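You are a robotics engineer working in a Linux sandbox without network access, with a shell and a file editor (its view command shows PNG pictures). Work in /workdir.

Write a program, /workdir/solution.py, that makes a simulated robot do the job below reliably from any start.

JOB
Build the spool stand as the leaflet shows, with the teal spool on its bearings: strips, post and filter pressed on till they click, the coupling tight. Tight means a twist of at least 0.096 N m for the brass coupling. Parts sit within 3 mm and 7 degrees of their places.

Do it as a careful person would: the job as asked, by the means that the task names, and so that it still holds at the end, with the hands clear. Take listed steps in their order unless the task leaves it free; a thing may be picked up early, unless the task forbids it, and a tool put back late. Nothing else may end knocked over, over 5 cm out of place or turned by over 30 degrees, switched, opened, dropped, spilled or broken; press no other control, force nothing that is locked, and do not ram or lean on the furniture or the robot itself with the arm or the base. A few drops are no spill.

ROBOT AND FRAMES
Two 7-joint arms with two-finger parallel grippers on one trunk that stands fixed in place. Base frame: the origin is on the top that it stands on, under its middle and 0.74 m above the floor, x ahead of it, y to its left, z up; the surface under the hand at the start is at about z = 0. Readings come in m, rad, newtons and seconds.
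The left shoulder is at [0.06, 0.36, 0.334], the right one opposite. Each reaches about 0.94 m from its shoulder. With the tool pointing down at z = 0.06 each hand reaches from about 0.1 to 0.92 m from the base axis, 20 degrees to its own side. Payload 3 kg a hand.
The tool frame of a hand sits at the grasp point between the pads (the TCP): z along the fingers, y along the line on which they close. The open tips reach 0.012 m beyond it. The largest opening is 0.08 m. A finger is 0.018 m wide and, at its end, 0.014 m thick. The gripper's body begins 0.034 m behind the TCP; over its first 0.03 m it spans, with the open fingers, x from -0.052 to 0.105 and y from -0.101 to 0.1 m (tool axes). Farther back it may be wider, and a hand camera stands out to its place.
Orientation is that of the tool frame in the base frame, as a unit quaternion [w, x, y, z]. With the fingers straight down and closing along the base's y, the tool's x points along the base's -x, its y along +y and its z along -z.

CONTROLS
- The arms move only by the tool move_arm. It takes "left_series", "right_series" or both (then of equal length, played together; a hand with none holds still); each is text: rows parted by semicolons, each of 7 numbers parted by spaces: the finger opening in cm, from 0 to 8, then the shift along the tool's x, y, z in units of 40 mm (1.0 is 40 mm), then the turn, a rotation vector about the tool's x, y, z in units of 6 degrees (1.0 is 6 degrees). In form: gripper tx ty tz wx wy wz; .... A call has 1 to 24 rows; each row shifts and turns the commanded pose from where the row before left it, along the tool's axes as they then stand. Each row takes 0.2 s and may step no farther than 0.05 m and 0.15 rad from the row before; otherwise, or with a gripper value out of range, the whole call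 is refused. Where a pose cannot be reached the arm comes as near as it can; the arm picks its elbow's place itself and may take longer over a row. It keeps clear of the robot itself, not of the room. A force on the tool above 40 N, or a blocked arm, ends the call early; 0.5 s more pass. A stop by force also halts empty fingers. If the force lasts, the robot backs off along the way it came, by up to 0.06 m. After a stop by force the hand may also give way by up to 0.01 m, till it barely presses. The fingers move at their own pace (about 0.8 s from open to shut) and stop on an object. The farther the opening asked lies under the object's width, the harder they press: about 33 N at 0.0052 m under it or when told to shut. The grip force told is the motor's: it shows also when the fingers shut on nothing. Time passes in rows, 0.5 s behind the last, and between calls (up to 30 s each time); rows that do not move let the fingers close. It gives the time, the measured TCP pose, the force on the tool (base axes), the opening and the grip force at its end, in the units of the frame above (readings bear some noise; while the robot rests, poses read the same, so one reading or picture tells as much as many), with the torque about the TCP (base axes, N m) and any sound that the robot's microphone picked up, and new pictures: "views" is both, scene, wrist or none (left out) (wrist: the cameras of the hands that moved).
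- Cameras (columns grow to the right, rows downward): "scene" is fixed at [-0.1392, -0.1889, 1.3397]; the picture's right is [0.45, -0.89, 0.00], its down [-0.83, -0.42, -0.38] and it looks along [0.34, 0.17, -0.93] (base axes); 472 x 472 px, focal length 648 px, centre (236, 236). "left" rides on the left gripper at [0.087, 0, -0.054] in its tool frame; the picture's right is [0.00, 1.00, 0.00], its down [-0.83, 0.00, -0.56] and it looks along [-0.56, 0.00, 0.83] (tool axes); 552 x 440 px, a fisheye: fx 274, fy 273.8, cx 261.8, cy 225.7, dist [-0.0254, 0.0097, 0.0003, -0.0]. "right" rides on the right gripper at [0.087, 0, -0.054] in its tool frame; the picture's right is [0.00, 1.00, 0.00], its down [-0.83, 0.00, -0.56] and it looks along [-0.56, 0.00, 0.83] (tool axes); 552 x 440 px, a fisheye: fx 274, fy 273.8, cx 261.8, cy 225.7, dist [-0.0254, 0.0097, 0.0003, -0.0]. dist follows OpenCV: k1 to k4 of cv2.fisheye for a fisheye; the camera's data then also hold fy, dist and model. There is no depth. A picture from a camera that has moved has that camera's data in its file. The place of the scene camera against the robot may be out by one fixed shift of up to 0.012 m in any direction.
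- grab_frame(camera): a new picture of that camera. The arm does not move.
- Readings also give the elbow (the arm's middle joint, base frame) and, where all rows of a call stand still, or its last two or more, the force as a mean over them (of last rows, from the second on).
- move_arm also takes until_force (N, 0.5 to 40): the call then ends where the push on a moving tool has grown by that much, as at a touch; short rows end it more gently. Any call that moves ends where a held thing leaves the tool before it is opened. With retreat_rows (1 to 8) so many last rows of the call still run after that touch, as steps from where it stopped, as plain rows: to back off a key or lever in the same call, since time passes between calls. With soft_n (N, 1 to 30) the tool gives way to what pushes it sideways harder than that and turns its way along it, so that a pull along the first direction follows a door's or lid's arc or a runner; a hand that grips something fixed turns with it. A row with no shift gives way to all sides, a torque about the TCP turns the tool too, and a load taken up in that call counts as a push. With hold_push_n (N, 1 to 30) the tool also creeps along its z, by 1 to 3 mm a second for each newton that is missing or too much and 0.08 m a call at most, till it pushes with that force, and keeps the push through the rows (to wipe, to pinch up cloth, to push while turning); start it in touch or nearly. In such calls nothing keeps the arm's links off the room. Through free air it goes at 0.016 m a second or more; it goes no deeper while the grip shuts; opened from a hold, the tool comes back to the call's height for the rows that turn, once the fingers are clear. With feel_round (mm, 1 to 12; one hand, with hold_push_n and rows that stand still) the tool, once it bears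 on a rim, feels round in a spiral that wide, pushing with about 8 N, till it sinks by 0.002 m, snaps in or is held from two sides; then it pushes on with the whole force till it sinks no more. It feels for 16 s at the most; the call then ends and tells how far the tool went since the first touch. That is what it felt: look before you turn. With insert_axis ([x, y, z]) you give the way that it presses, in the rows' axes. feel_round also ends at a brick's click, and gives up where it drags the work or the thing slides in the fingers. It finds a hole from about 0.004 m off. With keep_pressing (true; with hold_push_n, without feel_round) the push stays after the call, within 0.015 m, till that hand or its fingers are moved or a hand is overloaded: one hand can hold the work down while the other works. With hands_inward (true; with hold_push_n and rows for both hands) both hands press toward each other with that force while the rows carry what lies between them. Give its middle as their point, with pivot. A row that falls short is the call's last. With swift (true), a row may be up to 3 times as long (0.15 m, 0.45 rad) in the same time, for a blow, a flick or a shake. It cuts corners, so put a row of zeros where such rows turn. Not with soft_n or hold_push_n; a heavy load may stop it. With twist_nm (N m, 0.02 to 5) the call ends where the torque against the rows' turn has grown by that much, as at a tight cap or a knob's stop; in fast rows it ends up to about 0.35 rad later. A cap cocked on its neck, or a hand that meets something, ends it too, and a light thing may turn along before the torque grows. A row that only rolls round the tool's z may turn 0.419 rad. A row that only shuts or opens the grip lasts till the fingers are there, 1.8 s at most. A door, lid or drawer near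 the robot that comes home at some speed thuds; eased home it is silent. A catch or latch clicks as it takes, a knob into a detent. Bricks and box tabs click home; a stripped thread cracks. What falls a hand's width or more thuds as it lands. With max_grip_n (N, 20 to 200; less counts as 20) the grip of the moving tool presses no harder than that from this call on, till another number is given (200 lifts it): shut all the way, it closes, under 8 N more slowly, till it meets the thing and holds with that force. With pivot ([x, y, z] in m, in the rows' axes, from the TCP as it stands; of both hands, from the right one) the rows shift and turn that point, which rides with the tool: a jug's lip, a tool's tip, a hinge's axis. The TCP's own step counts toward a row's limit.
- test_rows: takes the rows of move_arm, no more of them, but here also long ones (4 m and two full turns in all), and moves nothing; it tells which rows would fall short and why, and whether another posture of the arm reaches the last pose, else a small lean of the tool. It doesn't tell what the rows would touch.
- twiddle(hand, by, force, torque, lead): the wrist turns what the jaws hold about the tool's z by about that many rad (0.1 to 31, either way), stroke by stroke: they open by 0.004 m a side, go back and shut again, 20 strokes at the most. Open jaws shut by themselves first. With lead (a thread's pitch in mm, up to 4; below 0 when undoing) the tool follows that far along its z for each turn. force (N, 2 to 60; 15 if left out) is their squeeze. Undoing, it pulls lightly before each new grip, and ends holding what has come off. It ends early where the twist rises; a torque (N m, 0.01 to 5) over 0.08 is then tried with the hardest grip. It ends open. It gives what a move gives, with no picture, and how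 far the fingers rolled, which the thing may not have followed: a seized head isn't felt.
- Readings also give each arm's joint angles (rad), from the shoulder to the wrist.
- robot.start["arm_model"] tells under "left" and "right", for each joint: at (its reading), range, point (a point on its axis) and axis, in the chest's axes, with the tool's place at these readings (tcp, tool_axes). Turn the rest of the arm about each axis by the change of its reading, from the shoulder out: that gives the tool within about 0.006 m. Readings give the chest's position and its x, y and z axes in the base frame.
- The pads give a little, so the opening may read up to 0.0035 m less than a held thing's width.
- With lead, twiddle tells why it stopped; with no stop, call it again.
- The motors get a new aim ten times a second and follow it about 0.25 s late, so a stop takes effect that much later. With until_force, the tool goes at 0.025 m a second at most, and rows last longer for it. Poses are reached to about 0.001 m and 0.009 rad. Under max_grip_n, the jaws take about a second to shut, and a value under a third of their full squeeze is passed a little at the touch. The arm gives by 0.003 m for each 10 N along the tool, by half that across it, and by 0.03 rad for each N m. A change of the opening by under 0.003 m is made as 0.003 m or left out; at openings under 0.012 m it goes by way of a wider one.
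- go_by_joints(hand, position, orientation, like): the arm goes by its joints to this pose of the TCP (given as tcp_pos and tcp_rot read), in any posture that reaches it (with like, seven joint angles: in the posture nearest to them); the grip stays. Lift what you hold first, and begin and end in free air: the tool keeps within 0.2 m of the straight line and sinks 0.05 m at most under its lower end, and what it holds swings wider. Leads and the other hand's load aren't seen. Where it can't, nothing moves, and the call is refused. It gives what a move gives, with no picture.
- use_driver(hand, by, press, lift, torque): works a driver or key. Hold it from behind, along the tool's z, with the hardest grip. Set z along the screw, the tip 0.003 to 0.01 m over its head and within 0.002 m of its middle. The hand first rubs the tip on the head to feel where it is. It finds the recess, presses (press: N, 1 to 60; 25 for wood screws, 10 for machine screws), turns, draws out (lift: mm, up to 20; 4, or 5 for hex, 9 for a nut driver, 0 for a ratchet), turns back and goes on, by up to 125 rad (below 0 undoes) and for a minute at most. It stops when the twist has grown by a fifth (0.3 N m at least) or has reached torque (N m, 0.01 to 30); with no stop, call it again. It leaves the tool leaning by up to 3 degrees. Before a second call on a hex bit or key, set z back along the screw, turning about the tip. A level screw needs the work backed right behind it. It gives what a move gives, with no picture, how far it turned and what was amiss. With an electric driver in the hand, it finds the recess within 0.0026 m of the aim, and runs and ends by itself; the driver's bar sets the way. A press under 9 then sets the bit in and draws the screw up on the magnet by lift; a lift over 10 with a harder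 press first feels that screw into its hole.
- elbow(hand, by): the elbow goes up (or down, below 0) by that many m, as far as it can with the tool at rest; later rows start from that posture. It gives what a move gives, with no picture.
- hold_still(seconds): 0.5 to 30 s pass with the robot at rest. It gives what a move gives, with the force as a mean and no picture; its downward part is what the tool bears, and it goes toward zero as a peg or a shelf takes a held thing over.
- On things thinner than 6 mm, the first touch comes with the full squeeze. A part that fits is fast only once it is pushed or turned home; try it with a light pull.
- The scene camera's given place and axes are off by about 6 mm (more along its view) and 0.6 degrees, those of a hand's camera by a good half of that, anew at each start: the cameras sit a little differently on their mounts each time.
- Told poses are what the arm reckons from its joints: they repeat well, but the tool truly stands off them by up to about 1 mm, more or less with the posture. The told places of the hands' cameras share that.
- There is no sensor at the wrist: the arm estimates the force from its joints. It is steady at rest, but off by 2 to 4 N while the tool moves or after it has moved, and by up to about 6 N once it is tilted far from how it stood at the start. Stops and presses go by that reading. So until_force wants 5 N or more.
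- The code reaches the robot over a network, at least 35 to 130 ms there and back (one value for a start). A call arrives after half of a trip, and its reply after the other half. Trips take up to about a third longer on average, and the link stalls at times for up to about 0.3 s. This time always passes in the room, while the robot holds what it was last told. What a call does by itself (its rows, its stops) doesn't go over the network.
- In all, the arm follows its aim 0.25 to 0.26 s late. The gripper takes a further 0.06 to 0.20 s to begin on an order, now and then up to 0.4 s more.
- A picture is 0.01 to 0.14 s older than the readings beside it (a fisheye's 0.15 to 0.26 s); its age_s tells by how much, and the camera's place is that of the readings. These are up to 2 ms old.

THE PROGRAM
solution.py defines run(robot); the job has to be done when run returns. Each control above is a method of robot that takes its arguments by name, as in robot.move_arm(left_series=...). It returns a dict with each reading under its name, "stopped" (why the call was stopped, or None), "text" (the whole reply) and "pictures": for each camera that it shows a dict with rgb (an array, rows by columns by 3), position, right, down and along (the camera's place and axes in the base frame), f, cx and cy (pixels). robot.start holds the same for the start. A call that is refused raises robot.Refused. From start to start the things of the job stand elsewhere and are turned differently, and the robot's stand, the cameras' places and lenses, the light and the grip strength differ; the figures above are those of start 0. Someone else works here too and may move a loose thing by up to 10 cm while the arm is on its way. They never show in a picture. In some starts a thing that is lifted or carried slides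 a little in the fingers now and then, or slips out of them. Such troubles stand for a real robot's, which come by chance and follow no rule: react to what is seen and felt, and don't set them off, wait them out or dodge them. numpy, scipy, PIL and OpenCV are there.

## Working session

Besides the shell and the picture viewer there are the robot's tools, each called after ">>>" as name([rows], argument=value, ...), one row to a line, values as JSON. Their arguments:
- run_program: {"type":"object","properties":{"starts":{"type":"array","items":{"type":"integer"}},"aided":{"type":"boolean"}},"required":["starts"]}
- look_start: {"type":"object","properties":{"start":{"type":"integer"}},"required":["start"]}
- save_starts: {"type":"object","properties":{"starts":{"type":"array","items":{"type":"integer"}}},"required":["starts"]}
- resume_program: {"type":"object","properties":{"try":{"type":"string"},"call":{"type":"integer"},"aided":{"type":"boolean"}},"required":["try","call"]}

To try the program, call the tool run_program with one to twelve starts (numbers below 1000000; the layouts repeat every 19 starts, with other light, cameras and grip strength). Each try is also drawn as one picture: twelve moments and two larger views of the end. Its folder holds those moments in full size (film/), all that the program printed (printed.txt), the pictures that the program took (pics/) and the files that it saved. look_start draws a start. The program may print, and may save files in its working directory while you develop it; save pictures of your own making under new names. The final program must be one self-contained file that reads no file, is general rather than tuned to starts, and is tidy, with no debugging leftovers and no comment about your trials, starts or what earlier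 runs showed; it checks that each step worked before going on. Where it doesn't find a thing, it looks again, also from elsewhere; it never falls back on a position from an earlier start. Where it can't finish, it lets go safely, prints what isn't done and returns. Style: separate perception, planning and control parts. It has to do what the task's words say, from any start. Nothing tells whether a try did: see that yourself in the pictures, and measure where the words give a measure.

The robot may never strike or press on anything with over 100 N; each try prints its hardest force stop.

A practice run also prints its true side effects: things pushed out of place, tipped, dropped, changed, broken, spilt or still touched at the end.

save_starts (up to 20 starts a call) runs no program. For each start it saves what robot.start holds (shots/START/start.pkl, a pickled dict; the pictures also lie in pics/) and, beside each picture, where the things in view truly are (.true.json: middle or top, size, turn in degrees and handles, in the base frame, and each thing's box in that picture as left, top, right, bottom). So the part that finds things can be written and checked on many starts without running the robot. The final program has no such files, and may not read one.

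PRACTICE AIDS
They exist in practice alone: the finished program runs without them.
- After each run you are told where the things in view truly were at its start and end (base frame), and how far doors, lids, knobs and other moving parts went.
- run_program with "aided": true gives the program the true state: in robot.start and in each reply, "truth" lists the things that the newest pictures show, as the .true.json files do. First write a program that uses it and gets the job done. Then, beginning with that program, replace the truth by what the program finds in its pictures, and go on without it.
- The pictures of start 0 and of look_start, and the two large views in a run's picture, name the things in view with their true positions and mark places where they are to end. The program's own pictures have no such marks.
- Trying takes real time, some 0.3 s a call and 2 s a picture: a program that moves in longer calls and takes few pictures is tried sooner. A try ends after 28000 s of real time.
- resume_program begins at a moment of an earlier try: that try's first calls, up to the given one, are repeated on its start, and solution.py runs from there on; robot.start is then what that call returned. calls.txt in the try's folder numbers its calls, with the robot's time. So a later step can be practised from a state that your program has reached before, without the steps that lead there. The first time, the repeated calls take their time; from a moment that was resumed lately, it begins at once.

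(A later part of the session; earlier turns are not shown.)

```bash
cd /workdir; cat dev/xlib.py dev/x_strip.py dev/x2.py dev/harness.py
```

```text
def align(crew, side, part, seat, offset, bodies, sides=None, first=True):
    arm = crew.arms[side]
    goal = seat.at(offset) @ inverse(part.place.pose)
    arm.reach(goal, step=0.012)
    part.doubt(.5, .2, .5, 1, 2, 1); bodies[0].doubt(*(LYING if first else (.3, .3, .3, .05, .05, .1)))
    for b in bodies[1:]: b.place.spread = Guess(b.place.pose, (.2, .2, .1, .2, 1.5, .2)).spread
    return measure(crew, sides or [side], part, *bodies, trusted=side)
def togo(seat, arm, part): log('left to go', pp(inverse(seat.at()) @ arm.pose @ part.place.pose))
def let_go(crew, side, part, seat, hold):
    arm = crew.arms[side]
    arm.set_grip(hold.opening)
    part.hand_to(seat.carrier, seat.pose, 0, 0)
    arm.reach(shift(z=0.02) @ arm.aim, step=0.005); arm.reach(shift(z=0.04) @ arm.aim)
def tr(crew, *words):
    crew.link.call('grab_frame', camera='scene')
    for w in words: log('TRUE', w, true_of(crew, w))

def put_bearing(crew, side, part, seat, hold, base, F):
    arm = crew.arms[side]; n = seat.carrier.pose()[:3, 2]
    at = lambda x, y, z: seat.at((x * MM, y * MM, z * MM)) @ inverse(part.place.pose)
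    for f, s in zip(F, (1, -1)): f.place.prior = frame_seat(base, s).pose
    for k in range(4):
        align(crew, side, part, seat, (0, 0.03, 0.019), [base, *F])
        before = base.pose()
        arm.reach(at(0, 0, 22), step=0.01); arm.line_up(at(0, 0, 15.8), -0.008 * n); togo(seat, arm, part)
        arm.advance(-0.0065 * n, 0.001); togo(seat, arm, part)
        pin = apply(seat.at(), (0, 0, 0))
        measure(crew, [side], base.doubt(3, 3, .1, .02, .02, 2), *F, trusted=side, reaches=(15, 9, 5, 2.5))
        moved = (pin - apply(seat.at(), (0, 0, 0))) @ n
        log('RESULT pushed', moved / MM)
        if moved < 2.5 * MM:
            arm.advance(-n * ((arm.pose @ part.place.pose)[:3, 3] - seat.at()[:3, 3]) @ np.outer(n, n) * -1 if False else -n * (((arm.pose @ part.place.pose)[:3, 3] - seat.at()[:3, 3]) @ n + 0.001), 0.002)
            togo(seat, arm, part)
            return let_go(crew, side, part, seat, hold)
        arm.advance(0.012 * n); arm.reach(shift(z=0.03) @ arm.aim)
    raise Trouble('bearing')
def peek(crew, holder, part, cam):
    """cam: camera pose in the part's frame."""
    class G: pass
    a, b = G(), G(); a.pose = inverse(part.place.pose); b.pose = cam @ inverse(LENS)
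    o = OTHER[holder]
    plan = plan_handover({holder: crew.clearance(holder), o: crew.clearance(o)}, holder, a, b, np.array([0.36, 0, 0.26]), crew.rng, 3)
    if not plan: return log('no peek')
    crew.travel(holder, plan[2], run_in=(0, 0, 0)); crew.travel(o, plan[3], make_way=False, run_in=(0, 0, 0))
    crew.arms[o].reach(plan[1] @ b.pose)
    measure(crew, SIDES, part.doubt(*IN_HAND), trusted=holder)
    crew.arms[o].reach(plan[1] @ b.pose @ shift(z=-0.06))
def relook(crew, side, part, base, F, wide=False):
    for f, s in zip(F, (1, -1)):
        keep = f.place.pose; f.hand_to(base, shift(s * 0.0008, 0, 0.001) @ frame_seat(base, s).pose @ turn(x=1.3 * DEG), 1, .5, .7, .5, 2, .7); f.place.pose = keep
    return measure(crew, SIDES, part.doubt(.5, .2, .5, 1, 1, 1), base.doubt(*(LYING if wide else (1, 1, .3, .05, .05, .5))), *F, trusted=side)
def dither(arm, a, b, cycles, radius, u, v, rows=5):
    N = cycles * rows
    P = [shift(*radius * min(1, (k + 1) / rows, (N - 1 - k) / 3) * (np.cos(2 * np.pi * k / rows) * u + np.sin(2 * np.pi * k / rows) * v)) @ blend(a, b, (k + 1) / N) for k in range(N)]
    return arm.play(P)
def s_hold(e,c,lean,x=22): return Grasp((e*x,7.5,4.5),-Y,c*e*X,9,-c*lean,7)
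def s_pinch(e,c,lean):
    g=Grasp((0,0,-3),-Y,-c*e*X,27,-c*lean,14); g.pose[:3,3]=np.array((-e*43,2,-3))*MM; g.pose=g.pose@shift(z=-0.003); return g
def s_hold(e,c,lean,x=42): return Grasp((e*x,6.5,4.5),-Y,c*e*X,9,-c*(lean+6.5),7)
def raised(e,deg=6.5): return shift(-e*PIN_X*MM)@turn(z=e*deg*DEG)@shift(e*PIN_X*MM)
@guarded
def run(robot, box):
    crew = box['crew'] = restored(robot, '/workdir/runs/022_start15/ck_spicked.pkl'); CALLS[0] = 453
    cell = crew.cell; base = cell.of_kind('base')[0]; F = cell.of_kind('frame'); frame = F[0]
    for f, s in zip(F, (1, -1)): f.hand_to(base, frame_seat(base, s).pose, 0, 0)
    part = cell.held_by('left'); side = 'right'; arm = crew.arms[side]; other = crew.arms['left']
    home = strip_seat(F[0]); e = 1
    seat = Seat(frame, home.pose @ raised(e), *home.way / MM)
    tool = inverse(part.place.pose)
    sym = [s for s in spins(2) if (s @ tool)[0, 3] * e < 0][0]
    hold, pinch = s_hold(e, 1, 0), s_pinch(e, 1, 30)
    part.hand_to('left', inverse(sym @ tool), *IN_HAND)
    pick = Grasp((0, 0, 0), -Z, X, 28); pick.pose = sym @ tool
    hand_over(crew, 'left', part, pick, hold)
    HANDLING['strip'].symmetries = [UPRIGHT]
    bring(crew, side, part, seat)
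    at = lambda y, z: seat.at((0, y * MM, z * MM)) @ inverse(part.place.pose)
    measure(crew, [side], base.doubt(*LYING), trusted=side)
    arm.reach(at(20, 14), step=0.012); measure(crew, [side], base.doubt(*LYING), trusted=side)
    arm.reach(at(0, 12), step=0.012)
    other.set_grip(pinch.opening)
    T = home.at() @ shift(z=0.004) @ pinch.pose
    cl = crew.clearance('left', without=[*F, *cell.of_kind('bearing')]).beside(crew.clearance(side), arm.joints)
    plan = plan_line(cl, [T @ shift(z=-0.05), T])
    crew.travel('left', plan[1], make_way=False, run_in=-0.06 * T[:3, 2])
    other.reach(T @ shift(z=-0.035))
    relook(crew, side, part, base, F)
    checkpoint(crew, 'watched')
    finish(crew, e, hold, pinch)
def finish(crew, e, hold, pinch):
    cell = crew.cell; base = cell.of_kind('base')[0]; F = cell.of_kind('frame'); frame = F[0]
    part = cell.held_by('right'); side = 'right'; arm = crew.arms[side]; other = crew.arms['left']
    seat = strip_seat(frame)
    upright = frame_seat(base, 1).pose
    def state(tag):
        views = crew.look(*SIDES, trusted=side)
        fit(views, [base.doubt(*LYING)], cell.parts, (20, 12, 6))
        fit(views, [part.doubt(1, 1, 1, 2, 2, 2), base, *[f.doubt(1, .5, .7, .5, 2, .7) for f in F]], cell.parts)
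        rel = inverse(seat.at()) @ part.pose(views[0].tools); fp = inverse(upright) @ frame.place.pose
        log('RES', tag, 'held', apply(rel, (e * .045, 0, 0)) / MM, 'far', apply(rel, (-e * .045, 0, 0)) / MM, 'roll %.1f' % (rotvec(rel)[0] / DEG), 'frame', pp(fp))
        return views
    views = state('pre')
    fix = views[0].tools['left'].pose @ inverse(other.pose)
    fp = inverse(upright) @ frame.place.pose; lean = rotvec(fp)[0] / DEG
    tip = apply(fp, (0, 0, PIN_TOP * MM))
    level = base.pose() @ upright @ shift(tip[0], tip[1] + 0.276 * MM * (lean - 0.3), RIB_TOP * MM)
    at = lambda z: level @ shift(z=z * MM) @ raised(e) @ inverse(part.place.pose)
    arm.creep(at(6.5), -0.004 * level[:3, 2])
    T = inverse(fix) @ level @ shift(z=0.004) @ pinch.pose
    other.reach(T @ shift(z=-0.03)); other.reach(T, step=0.004, until_force=8)
    other.set_grip(0, 20)
    base.place.pose = base.place.pose @ shift(0.003)
    state('pinched'); checkpoint(crew, 'pinched')
    part.hand_to(frame, inverse(frame.pose()) @ arm.pose @ part.place.pose, 1, 1)
    arm.set_grip(0.013)
    arm.reach(shift(z=0.012) @ arm.aim, step=0.004)
    state('opened')
    U = base.pose() @ upright
    G = lambda y, z: U @ Grasp((e * 32, y, z), -Y, e * X, 9).pose
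    arm.reach(G(27, 15)); arm.line(G(12, 15), step=0.002, until_force=6)
    part.place.pose = seat.pose @ shift(z=0.002)
    state('down')
    arm.reach(G(22, 15), step=0.005); arm.set_grip(0.041)
    state('up')
    arm.reach(G(22, 17)); arm.reach(G(-3, 17), step=0.004, until_force=8)
    arm.set_grip(0)
    state('hard'); checkpoint(crew, 'hard')
@guarded
def run(robot, box):
    crew = box['crew'] = restored(robot, '/workdir/runs/048_start15/ck_fail.pkl')
    finish(crew, 1, None, None)
def finish(crew, e, hold, pinch):
    cell = crew.cell; base = cell.of_kind('base')[0]; F = cell.of_kind('frame'); frame = F[0]
    part = [p for p in cell.of_kind('strip') if p.carrier is frame][0]; side = 'right'; arm = crew.arms[side]; other = crew.arms['left']
    seat = strip_seat(frame)
    upright = frame_seat(base, 1).pose
    def state(tag):
        views = crew.look(*SIDES, trusted=side)
        fit(views, [base.doubt(*LYING)], cell.parts, (20, 12, 6))
        fit(views, [part.doubt(1, 1, 1, 2, 2, 2), base, *[f.doubt(1, .5, .7, .5, 2, .7) for f in F]], cell.parts)
        rel = inverse(seat.at()) @ part.pose(views[0].tools); fp = inverse(upright) @ frame.place.pose
        log('RES', tag, 'held', apply(rel, (e * .045, 0, 0)) / MM, 'far', apply(rel, (-e * .045, 0, 0)) / MM, 'roll %.1f' % (rotvec(rel)[0] / DEG), 'frame', pp(fp))
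        return views
    U = base.pose() @ upright
    G = lambda y, z: U @ Grasp((e * 38, y, z), -Y, e * X, 9, -12).pose
    arm.reach(G(27, 15)); arm.line(G(12, 15), step=0.002, until_force=6)
    part.place.pose = seat.pose @ shift(z=0.002)
    state('down')
    arm.reach(G(22, 15), step=0.005); arm.set_grip(0.041)
    state('up')
    arm.reach(G(22, 17)); arm.reach(G(-3, 17), step=0.004, until_force=8)
    arm.set_grip(0)
    state('hard'); checkpoint(crew, 'hard')
# ---- dev harness ----
import pickle, time, os, traceback
np.set_printoptions(precision=3, suppress=True, linewidth=170)
_log = None
CALLS = [0]
def log(*a):
    global _log
    if _log is None: _log = open('log.txt', 'w')
    print(f"[{CALLS[0]}]", *a, file=_log, flush=True)
exec(open('/workdir/dev/dbg.py').read())
_call = Link.call
def _logged(self, name, **kw):
    try:
        r = _call(self, name, **kw)
    except Trouble as t:
        log('REFUSED', name, t, {k: np.round(v, 3) if isinstance(v, list) else v for k, v in kw.items()}, [np.round(self.readings[s + '_joint angles'], 2) for s in SIDES]); raise
    CALLS[0] += 1
    if name not in ('grab_frame', 'hold_still'):
        sd = kw.get('hand') or ('left' if 'left_series' in kw else 'right')
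        extra = [l for l in r['text'].split('\n') if l and not l.startswith(('left_', 'right_', 'clock', 'chest', 'truth')) and 'joints allow' not in l]
        opts = {k: v for k, v in kw.items() if k not in ('left_series', 'right_series', 'position', 'orientation', 'like', 'hand')}
        miss = np.abs(np.array(r[sd + '_joint angles']) - kw['like']).max() if 'like' in kw else 0
        log(f"  t={r['clock']:.1f}", name[:4], sd[0], np.round(np.array(r[sd + '_tcp_pos']) / MM, 1), 'F', np.round(r[sd + '_wrist_force'], 1), f"w{r[sd + '_gripper_width'] / MM:.1f} g{r[sd + '_grasp_force']:.0f}", opts or '', f"miss{miss:.2f}" if miss > 0.1 else '', r['stopped'] or '', *extra)
    return r
Link.call = _logged
_look = Crew.look
def _looked(self, *sides, **kw):
    V = _look(self, *sides, **kw)
    for v in V:
        v.tag = f"{CALLS[0]:04d}_{v.side}"
    return V
Crew.look = _looked
_View = View.__init__
def _vinit(self, picture, *a):
    _View(self, picture, *a); self.picture = picture
View.__init__ = _vinit
def dump_views(name, V, crew):
    pickle.dump(dict(S=[dict(pic=v.picture, side=v.side, tools={s: t.prior for s, t in v.tools.items()}, openings=v.openings) for v in V], state=state_of(crew)), open(name + '.pkl', 'wb'))
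def save_im(name, im): cv2.imwrite(name + '.png', np.ascontiguousarray(im[..., ::-1]))
def state_of(crew):
    c = crew.cell
    return dict(le=c.left_edge, fe=c.far_edge, fx=(c.fixtures.poses, c.fixtures.halves), calls=CALLS[0], fitted={k: c.parts.index(p) for k, p in c.fitted.items()}, stands=(c.stands.poses, c.stands.halves), hints=c.hints,
                priors=[p.place.prior for p in c.parts], grasps=[p.grasp and (HANDLING[p.name].holds + HANDLING[p.name].picks + HANDLING[p.name].spares).index(p.grasp) for p in c.parts], rng=pickle.dumps(crew.rng),
                parts=[(p.kind.name, c.parts.index(p.carrier) if isinstance(p.carrier, Body) else p.carrier, p.place.pose, p.place.spread) for p in c.parts],
                lenses={s: (l.pose, l.spread) for s, l in crew.lenses.items()}, arms={s: (a.aim, a.grip) for s, a in crew.arms.items()},
                readings={k: v for k, v in crew.link.readings.items() if k not in ('pictures', 'truth')})
def checkpoint(crew, name):
    pickle.dump(state_of(crew), open(f'ck_{name}.pkl', 'wb')); log('CHECKPOINT', name); print('ck', name, CALLS[0])
def restored(robot, path):
    d = pickle.load(open(path, 'rb'))
    robot_start = dict(d['readings']); robot_start.update(robot.start)
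    class R:
        start = robot_start
        def __getattr__(self, k): return getattr(robot, k)
    crew = Crew(R()); restore_state(crew, d); CALLS[0] = d['calls']
    for s, (aim, grip) in d['arms'].items(): crew.arms[s].aim, crew.arms[s].grip = aim, grip
    return crew
def guarded(body):
    def run(robot):
        box = {}
        try:
            body(robot, box)
        except Exception as e:
            log(traceback.format_exc()); print('failed:', e)
            if 'crew' in box: checkpoint(box['crew'], 'fail')
    return run
_fit = fit
SAVE_FITS = [True]
def fit(views, bodies, others=(), reaches=(9, 5, 2.5, 2)):
    edges = _fit(views, bodies, others, reaches)
    import inspect
    who = [f.function for f in inspect.stack()[1:4]]
    if SAVE_FITS[0] and 'find' not in who and 'find_leaflet' not in who and len(views) <= 4 and all(hasattr(v, 'tag') for v in views):
        os.makedirs('fits', exist_ok=True)
        for v in views:
            try: save_im('fits/' + v.tag, draw(v, edges, 560))
            except Exception as e: log('draw', e)
        pickle.dump(dict(S=[dict(pic=v.picture, side=v.side, tools={s: t.prior for s, t in v.tools.items()}, openings=v.openings) for v in views], state=state_of(CREW[0])), open('fits/' + views[-1].tag + '.pkl', 'wb'))
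        for b in bodies: log('   fit', getattr(getattr(b, 'kind', None), 'name', '?'), f"{agreement(edges, b):.2f}", f"n{sum(len(e.index) for e in edges if e.body is b)}", off(b.place))
        if len(views) > 1: log('   tools', *[s[0] + off(t) for s, t in views[-1].tools.items() if t.spread.max() > 1e-6])
    return edges
CREW = [None]
_Crew = Crew.__init__
def _cinit(self, robot):
    _Crew(self, robot); CREW[0] = self
Crew.__init__ = _cinit
def true_of(crew, word):
    return [(t['centre'], t['yaw'], t['tilt']) for t in crew.link.readings.get('truth', []) if word in t['name']]
```

```bash
cd /workdir; cat dev/src/20_fit.py dev/src/25_find.py
```

```text
# ======================================================================================
# Perception: fitting shapes to pictures
# ======================================================================================

MIN_CONTRAST = 0.06     # the least step of a key that counts as an edge, in units of the table's brightness
BRIGHTNESS_KEYS = [COLOURS.index("white"), COLOURS.index("black")]
# For each colour: its hue, how far the hue may differ, and the least saturation.
HUES = {"blue": (-134, 16, 0.33), "yellow": (46, 10, 0.42), "pink": (-9, 12, 0.35), "brass": (41, 13, 0.33),
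        "red": (4, 16, 0.14), "teal": (175, 16, 0.3), "orange": (30, 10, 0.3)}


class Guess:
    """A pose that a fit may change; the spread (mm and degrees, in its carrier's axes) tells how readily."""

    def __init__(self, pose, spread):
        self.pose = self.prior = pose
        self.spread = np.maximum(np.repeat(spread, 6 // len(spread)) * np.repeat([MM, DEG], 3), 1e-7)

    def offset(self):
        return np.r_[self.pose[:3, 3] - self.prior[:3, 3], rotvec(self.pose[:3, :3] @ self.prior[:3, :3].T)]

    def change(self, step):
        self.pose = pose_of(turn(*step[3:])[:3, :3] @ self.pose[:3, :3], self.pose[:3, 3] + step[:3])


def chained(chain):
    """The poses in the base frame of guesses that each ride on the one before."""
    return list(itertools.accumulate((guess.pose for guess in chain), np.matmul))


class Body:
    """A thing with its place: on the table (no carrier), on another body, or in the hand of that side."""

    def __init__(self, shape, pose, spread=(0, 0), carrier=None):
        self.shape, self.carrier, self.place = shape, carrier, Guess(pose, spread)

    def chain(self, tools):
        if isinstance(self.carrier, Body):
            return self.carrier.chain(tools) + [self.place]
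        return ([tools[self.carrier]] if self.carrier else []) + [self.place]

    def pose(self, tools=None):
        return chained(self.chain(tools))[-1]

    def middle(self, tools=None):
        return apply(self.pose(tools), self.shape.middle)

    def doubt(self, *spread):
        """Frees the place for the next fit."""
        self.place = Guess(self.place.pose, spread)
        return self


class View:
    """A picture of a hand's camera, with the places of both hands at that moment."""

    def __init__(self, picture, side, lens, tools, openings):
        self.side, self.lens, self.tools, self.openings = side, lens, tools, openings
        self.centre = np.array([picture["cx"], picture["cy"]])
        self.focal = np.array([picture["f"], picture["fy"]])
        self.distortion = np.r_[picture["dist"][::-1], 1]
        self.image = self.balanced(picture["rgb"])
        self.size = np.array(self.image.shape[1::-1])
        self.keyed = {}
        red, green, blue = cv2.GaussianBlur(self.image, (0, 0), 0.8).transpose(2, 0, 1)
        top, least = np.max([red, green, blue], 0), np.min([red, green, blue], 0)
        self.hue = np.degrees(np.arctan2(np.sqrt(3) * (green - blue), 2 * red - green - blue))
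        self.saturation, self.brightness = (top - least) / (top + 0.15), (red + green + blue) / 3

    @staticmethod
    def balanced(rgb):
        """The picture scaled so that its commonest grey, the table's, is one in each colour."""
        image = np.asarray(rgb, np.float32)
        sample = cv2.blur(image, (5, 5))[20:340:6, 70:-70:6].reshape(-1, 3) + 1
        tint = sample / sample.mean(1, keepdims=True)
        grey = np.ones(3)
        for width in (0.3, 0.15, 0.08):
            grey = np.median(tint[np.argsort(np.abs(tint - grey).max(1))[:int(len(tint) * (0.3 + width))]], 0)
        return image / (grey * np.median(sample.mean(1))).astype(np.float32)

    def steadied(self, *spread):
        """A copy whose fits leave this view alone; the spread tells how far its own camera may give."""
        twin = copy.copy(self)
        twin.tools = {side: Guess(tool.pose, (0, 0)) for side, tool in self.tools.items()}
        twin.lens = Guess(self.lens.pose, spread or (0, 0))
        return twin

    def key(self, colour):
        if colour not in self.keyed:
            self.keyed[colour] = self.image @ np.array(KEYS[colour], np.float32)
        return self.keyed[colour]

    def masks(self, colour):
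        """The pixels of that colour, by one or more thresholds."""
        if colour == "white":
            return [(self.brightness > level) & (self.saturation < 0.3) for level in (1.15, 1.35, 1.6)]
        hue, width, saturation = HUES[colour]
        return [(np.abs((self.hue - hue + 180) % 360 - 180) < width) & (self.saturation > saturation)]

    @property
    def chain(self):
        return [self.tools[self.side], self.lens]

    @property
    def camera(self):
        return self.tools[self.side].pose @ self.lens.pose

    def project(self, points):
        local = apply(inverse(self.camera), points)
        radius = np.hypot(local[..., 0], local[..., 1]) + 1e-12
        angle = np.arctan2(radius, local[..., 2])
        bent = angle * np.polyval(self.distortion, np.minimum(angle, 1.5) ** 2)
        return self.centre + self.focal * local[..., :2] * (bent / radius)[..., None]

    def on_level(self, pixels, height):
        """Where the rays through the pixels meet the level plane at that height."""
        flat = (pixels - self.centre) / self.focal
        bent = angle = np.linalg.norm(flat, axis=-1, keepdims=True)
        for _ in range(3):
            angle = bent / np.polyval(self.distortion, angle ** 2)
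        rays = np.concatenate([unit(flat) * np.sin(angle), np.cos(angle)], -1) @ self.camera[:3, :3].T
        eye = self.camera[:3, 3]
        return eye + rays * (height - eye[2]) / np.minimum(rays[..., 2:], -1e-3)

    def shows(self, points):
        """Which points lie in the picture and are not hidden by a hand."""
        pixels = self.project(points)
        inside = ((pixels > 4) & (pixels < self.size - 5)).all(1) & (np.linalg.norm(pixels - self.centre, axis=1) < 268)
        for side, tool in self.tools.items():
            boxes = finger_shadows(self.openings[side]) + (GRIPPER.grown(1.5 * MM) if side == self.side else PALM + WRIST)
            inside[inside] = ~boxes.moved(tool.pose).hide(self.camera[:3, 3], points[inside])
        return inside

    def sample(self, image, pixels):
        pixels = pixels.astype(np.float32)
        return cv2.remap(image, pixels[..., 0], pixels[..., 1], cv2.INTER_CUBIC, borderMode=cv2.BORDER_REPLICATE)


class Edges:
    """The edge points of one body that should show in one view, and where the picture has them."""

    def __init__(self, view, body, scene, reach):
        """scene: all bodies that may hide it or stand behind it; reach: how far to search, in pixels."""
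        self.view, self.body = view, body
        shape, pose, eye = body.shape, body.pose(view.tools), view.camera[:3, 3]
        index, outward = shape.edges_seen_from(apply(inverse(pose), eye))
        points, outward = apply(pose, shape.points[index]), outward @ pose[:3, :3].T
        pixel = np.linalg.norm(points - eye, axis=1, keepdims=True) / view.focal[0]
        beside = points + outward * pixel * 2.5
        keep = view.shows(points - outward * pixel * 1.5)
        keep[keep] = view.shows(beside[keep])
        for other in scene if keep.any() else ():
            kept = index[keep]
            local = inverse(other.pose(view.tools))
            own_eye = apply(local, eye)
            behind = other.shape.hits(own_eye, apply(local, beside[keep]))
            alike = np.array(other.shape.piece_colours) == shape.colours[kept, None]
            if other is body:
                alike |= ~shape.is_mark[kept, None] & (np.array(shape.piece_colours) >= 0)
                spoilt = other.shape.hits(own_eye, shape.points[kept]).min(1) < 0.995
            else:
                spoilt = np.minimum(behind, other.shape.hits(own_eye, apply(local, (2 * points - beside)[keep]))).min(1) < 1
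                alike |= np.isin(shape.colours[kept, None], BRIGHTNESS_KEYS)
            keep[keep] = ~(spoilt | (alike & np.isfinite(behind)).any(1))
        self.index, points, outward = index[keep], points[keep], outward[keep]
        if not keep.any():
            return
        pixels = view.project(points)
        along = unit(view.project(points + 1e-4 * shape.tangents[self.index] @ pose[:3, :3].T) - pixels)
        normals = along[:, ::-1] * (1, -1)
        self.normals = normals * np.sign((normals * (view.project(points + 1e-4 * outward) - pixels)).sum(1))[:, None]
        offsets, self.contrast = self.search(pixels, along, reach)
        self.found = pixels + self.normals * offsets[:, None]

    def search(self, pixels, along, reach):
        """Along each normal, the place where the colour's key falls most steeply, and by how much it falls."""
        steps = np.arange(-reach - 3, reach + 3.01, 0.5)
        profiles = np.zeros((len(pixels), len(steps)))
        colours = self.body.shape.colours[self.index]
        for colour in np.unique(colours):
            rows = colours == colour
            lines = pixels[rows, None] + self.normals[rows, None] * steps[:, None]
            image = self.view.key(COLOURS[colour])
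            profiles[rows] = np.mean([self.view.sample(image, lines + s * along[rows, None]) for s in (-1, 0, 1)], 0)
        slopes = -ndimage.gaussian_filter1d(profiles, 1.6, axis=1, order=1, mode="nearest") * 6
        peaks = (slopes >= np.roll(slopes, 1, 1)) & (slopes > np.roll(slopes, -1, 1)) & (np.abs(steps) <= reach + 0.5)
        best = np.argmax(peaks * slopes * np.exp(-0.7 * (steps / reach) ** 2), 1).clip(1, len(steps) - 2)
        rows = np.arange(len(best))
        before, at, after = (slopes[rows, best + k] for k in (-1, 0, 1))
        offsets = steps[best] + 0.25 * np.clip((after - before) / (2 * at - before - after + 1e-9), -1, 1)
        return offsets, at * peaks[rows, best]

    def points(self):
        return apply(self.body.pose(self.view.tools), self.body.shape.points[self.index])

    def errors(self):
        return ((self.found - self.view.project(self.points())) * self.normals).sum(1)

    def agreeing(self):
        return (np.abs(self.errors()) < 1.0) & (self.contrast > MIN_CONTRAST)

    def slopes(self):
        """For each guess on which the points' places in the picture hang, how they follow it along their normals."""
        points = self.points()
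        moved = self.view.project(points[:, None] + 1e-5 * np.eye(3)) - self.view.project(points)[:, None]
        gradient = (moved * self.normals[:, None]).sum(2) / 1e-5
        for chain, sign in ((self.body.chain(self.view.tools), 1), (self.view.chain, -1)):
            for guess, pose in zip(chain, chained(chain)):
                axes = pose[:3, :3] @ guess.pose[:3, :3].T
                yield guess, sign * np.hstack([gradient @ axes, np.cross(points - pose[:3, 3], gradient) @ axes])


def fit(views, bodies, others=(), reaches=(9, 5, 2.5, 2)):
    """Adjusts the bodies, the hands and the lenses till the edges match; gives the edges of the last round."""
    scene = list(bodies) + [body for body in others if body not in bodies]
    for reach in reaches:
        edges = [Edges(view, body, scene, reach) for view in views for body in bodies]
        edges = [e for e in edges if len(e.index)]
        guesses = list({id(g): g for e in edges for g in e.body.chain(e.view.tools) + e.view.chain}.values())
        columns = {id(guess): slice(6 * k, 6 * k + 6) for k, guess in enumerate(guesses)}
        for scale in np.array([0.5, 0.3, 0.2]) * reach if edges else ():
            spread = np.concatenate([guess.spread for guess in guesses])
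            normal, pull = np.eye(len(spread)), -np.concatenate([guess.offset() for guess in guesses]) / spread
            for e in edges:
                errors, jacobian = e.errors(), np.zeros((len(e.index), len(spread)))
                for guess, slopes in e.slopes():
                    jacobian[:, columns[id(guess)]] += slopes * guess.spread
                weights = np.clip(e.contrast / (3 * MIN_CONTRAST) - 0.25, 0, 1) / (1 + (errors / scale) ** 2) ** 2
                weights = weights / max(0.8, 0.4 * reach) ** 2
                normal += jacobian.T @ (jacobian * weights[:, None])
                pull += jacobian.T @ (weights * errors)
            change = np.linalg.solve(normal, pull) * spread
            for guess in guesses:
                guess.change(change[columns[id(guess)]])
    return edges


def agreement(edges, body, least=12):
    """The share of the body's edge points that the pictures bear out."""
    marks = np.concatenate([e.agreeing() for e in edges if e.body is body] + [np.zeros(0)])
    return marks.sum() / max(len(marks), least)


def in_sight(edges, body, least=16):
    return sum(len(e.index) for e in edges if e.body is body) >= least


def track(views, bodies, others, spreads):
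    """Like fit; but a body of the spreads that is not borne out is sought farther off, within its spread."""
    edges = fit(views, bodies, others)
    for body, spread in spreads.items():
        before, place = agreement(edges, body), body.place
        if before < 0.75:
            body.place = Guess(place.prior, spread)
            fit([view.steadied() for view in views], [body], others, (24, 16, 10, 6, 3))
            if agreement(fit([view.steadied(0.7, 0.1) for view in views], [body], others, (3, 2)), body) < before + 0.05:
                body.place = place
            edges = fit(views, bodies, others)
    return edges


# ======================================================================================
# Perception: finding things
# ======================================================================================

LYING = (6, 6, 0.5, 0.1, 0.1, 8)        # the spread of a thing on the table


def blobs(view, kind, rest):
    """Patches of the kind's colour and size: for each, its points on the level of the part's upper half."""
    corners = apply(rest, kind.shape.corners)
    size = np.ptp(corners, axis=0)
    height = corners[:, 2].min() + 0.7 * size[2]
    for mask in view.masks(kind.colour):
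        count, labels, stats, _ = cv2.connectedComponentsWithStats(cv2.morphologyEx(mask.astype(np.uint8), cv2.MORPH_CLOSE, np.ones((3, 3))))
        for label in np.nonzero(stats[1:, cv2.CC_STAT_AREA] >= 20)[0] + 1:
            x, y, width, depth, area = stats[label]
            pixels = np.argwhere(labels[y:y + depth, x:x + width] == label)[::1 + area // 600, ::-1] + (x, y)
            points = view.on_level(pixels, height)
            if np.linalg.norm(points.mean(0)[:2] - view.camera[:2, 3]) > 1.3 * (view.camera[2, 3] - height):
                continue
            _, sides, _ = cv2.minAreaRect(points[:, :2].astype(np.float32))
            slack = 0.6 * size[2] + 6 * MM
            if all(0.55 * wanted < seen < 1.15 * wanted + slack for seen, wanted in zip(sorted(sides), sorted(size[:2]))):
                yield points


def covered(view, body, points):
    """The share of the points that lie, as the camera sees them, on the body."""
    local = inverse(body.pose(view.tools))
    return np.isfinite(body.shape.hits(apply(local, view.camera[:3, 3]), apply(local, points)).min(1)).mean()


def poses_on_blob(kind, rest, points):
    """First guesses of how a part lies whose patch has these points."""
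    centre, sides, angle = cv2.minAreaRect(points[:, :2].astype(np.float32))
    yaw = angle * DEG + (sides[1] > sides[0]) * np.pi / 2
    size = np.ptp(apply(rest, kind.shape.corners), axis=0)
    turns = 1 if kind.name == "bearing" else 2 if size[0] > 1.8 * size[1] and kind.name != "spool" else 8
    return [shift(*centre) @ turn(z=yaw + k * 2 * np.pi / turns) @ rest for k in range(turns)]


def find(kind, views, others=(), rests=None):
    """The parts of this kind that lie in view, as (score, body), the likeliest first."""
    steady = [view.steadied() for view in views]
    found = []
    for rest in rests or kind.rests[:1]:
        patches = [(view, points) for view in steady for points in blobs(view, kind, rest)]
        tried = []
        for view, points in sorted(patches, key=lambda p: np.linalg.norm(p[1].mean(0) - p[0].camera[:3, 3])):
            if sum(np.linalg.norm(points.mean(0) - middle) < 0.6 * kind.shape.radius for middle in tried) >= 2:
                continue
            tried.append(points.mean(0))
            span = kind.shape.radius / np.linalg.norm(points.mean(0) - view.camera[:3, 3]) * view.focal[0]
            trials = []
            for pose in poses_on_blob(kind, rest, points):
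                body = Body(kind.shape, pose, (10, 10, 0.5, 0.1, 0.1, 20))
                edges = fit([view], [body], others, np.clip(span * np.array([0.3, 0.2, 0.1, 0.03]), 2, 16))
                trials.append((agreement(edges, body) + covered(view, body, points), body))
            score, body = max(trials, key=lambda trial: trial[0])
            if score > 1.3:
                edges = fit([view.steadied(3, 0.4) for view in views], [body], others, (4, 2.5, 2))
                found.append((agreement(edges, body) + covered(view, body, points) / 2 - 0.5, body))
    best = []
    for score, body in sorted(found, key=lambda item: -item[0]):
        if all(np.linalg.norm(body.middle() - other.middle()) > 0.02 + 0.15 * kind.shape.radius for _, other in best):
            best.append((score, body.doubt(*LYING)))
    return best


def label_side(views, spool):
    """Whether the spool's label is on the face towards which its axis points (1) or on the other (-1)."""
    best, side = 0, 1
    for view, face in itertools.product(views, (1, -1)):
        points = apply(spool.pose(), layers(ring(36), 28 * face, ring(44), 28 * face, ring(52), 28 * face) * MM)
        facing = face * unit(view.camera[:3, 3] - spool.middle()) @ spool.pose()[:3, 2] * view.shows(points).mean() ** 4
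        if facing > best:
            bright = view.sample(view.brightness, view.project(points)[None]) > 0.6
            best, side = facing, face if bright.mean() > 0.06 else -face
    return side


def find_table_edges(views):
    """The y of the table's left edge and the x of its far edge, from the orange band; None where it is not seen."""
    points = []
    for view in views:
        mask = view.masks("orange")[0].astype(np.uint8)
        thin = mask & ~cv2.dilate(cv2.morphologyEx(mask, cv2.MORPH_OPEN, np.ones((9, 9))), np.ones((5, 5)))
        points.append(view.on_level(np.argwhere(thin)[:, ::-1], 0)[:, :2])
    points = np.vstack(points)
    edges = []
    for axis, least in ((1, 0.42), (0, 0.6)):
        kept = points[(points[:, axis] > least) & (np.abs(points) < 1.3).all(1)]
        places = np.arange(least, 1.3, 0.004)
        lengths = [len(np.unique((kept[np.abs(kept[:, axis] - place) < 0.008, 1 - axis] / 0.01).round())) for place in places]
        near = kept[np.abs(kept[:, axis] - places[np.argmax(lengths)]) < 0.012, axis]
        edges.append(np.median(near) if max(lengths) >= 12 else None)
    return edges


def find_leaflet(views, far_edge, beside):
    """The leaning leaflet that stands before the far edge, within 0.25 m of that y; as (score, body)."""
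    attitude = turn(z=-np.pi / 2) @ turn(x=LEAFLET_SLOPE)
    places = np.array([(x, y, 0) for x in far_edge - np.arange(0.17, 0.28, 0.006) for y in beside + np.arange(-0.25, 0.25, 0.008)])
    low = LEAFLET.points[:, 1] < 0.15
    points = apply(attitude, LEAFLET.points[low]) + places[:, None]
    outward = 0.008 * LEAFLET.others[low] @ attitude[:3, :3].T
    scores = np.zeros(len(places))
    for view in views:
        inner, outer = (view.sample(view.key("white") + 2 * view.key("brass"), view.project(points + s * outward)) for s in (-1, 1))
        scores += (np.clip(inner - outer, -0.2, 0.4) * view.shows(points.reshape(-1, 3)).reshape(inner.shape)).sum(1)
    body = Body(LEAFLET, shift(*places[np.argmax(scores)]) @ attitude, (10, 10, 0.5, 0.1, 0.1, 4))
    return agreement(fit([view.steadied(2, 0.3) for view in views], [body], (), (10, 6, 4, 2)), body), body
```

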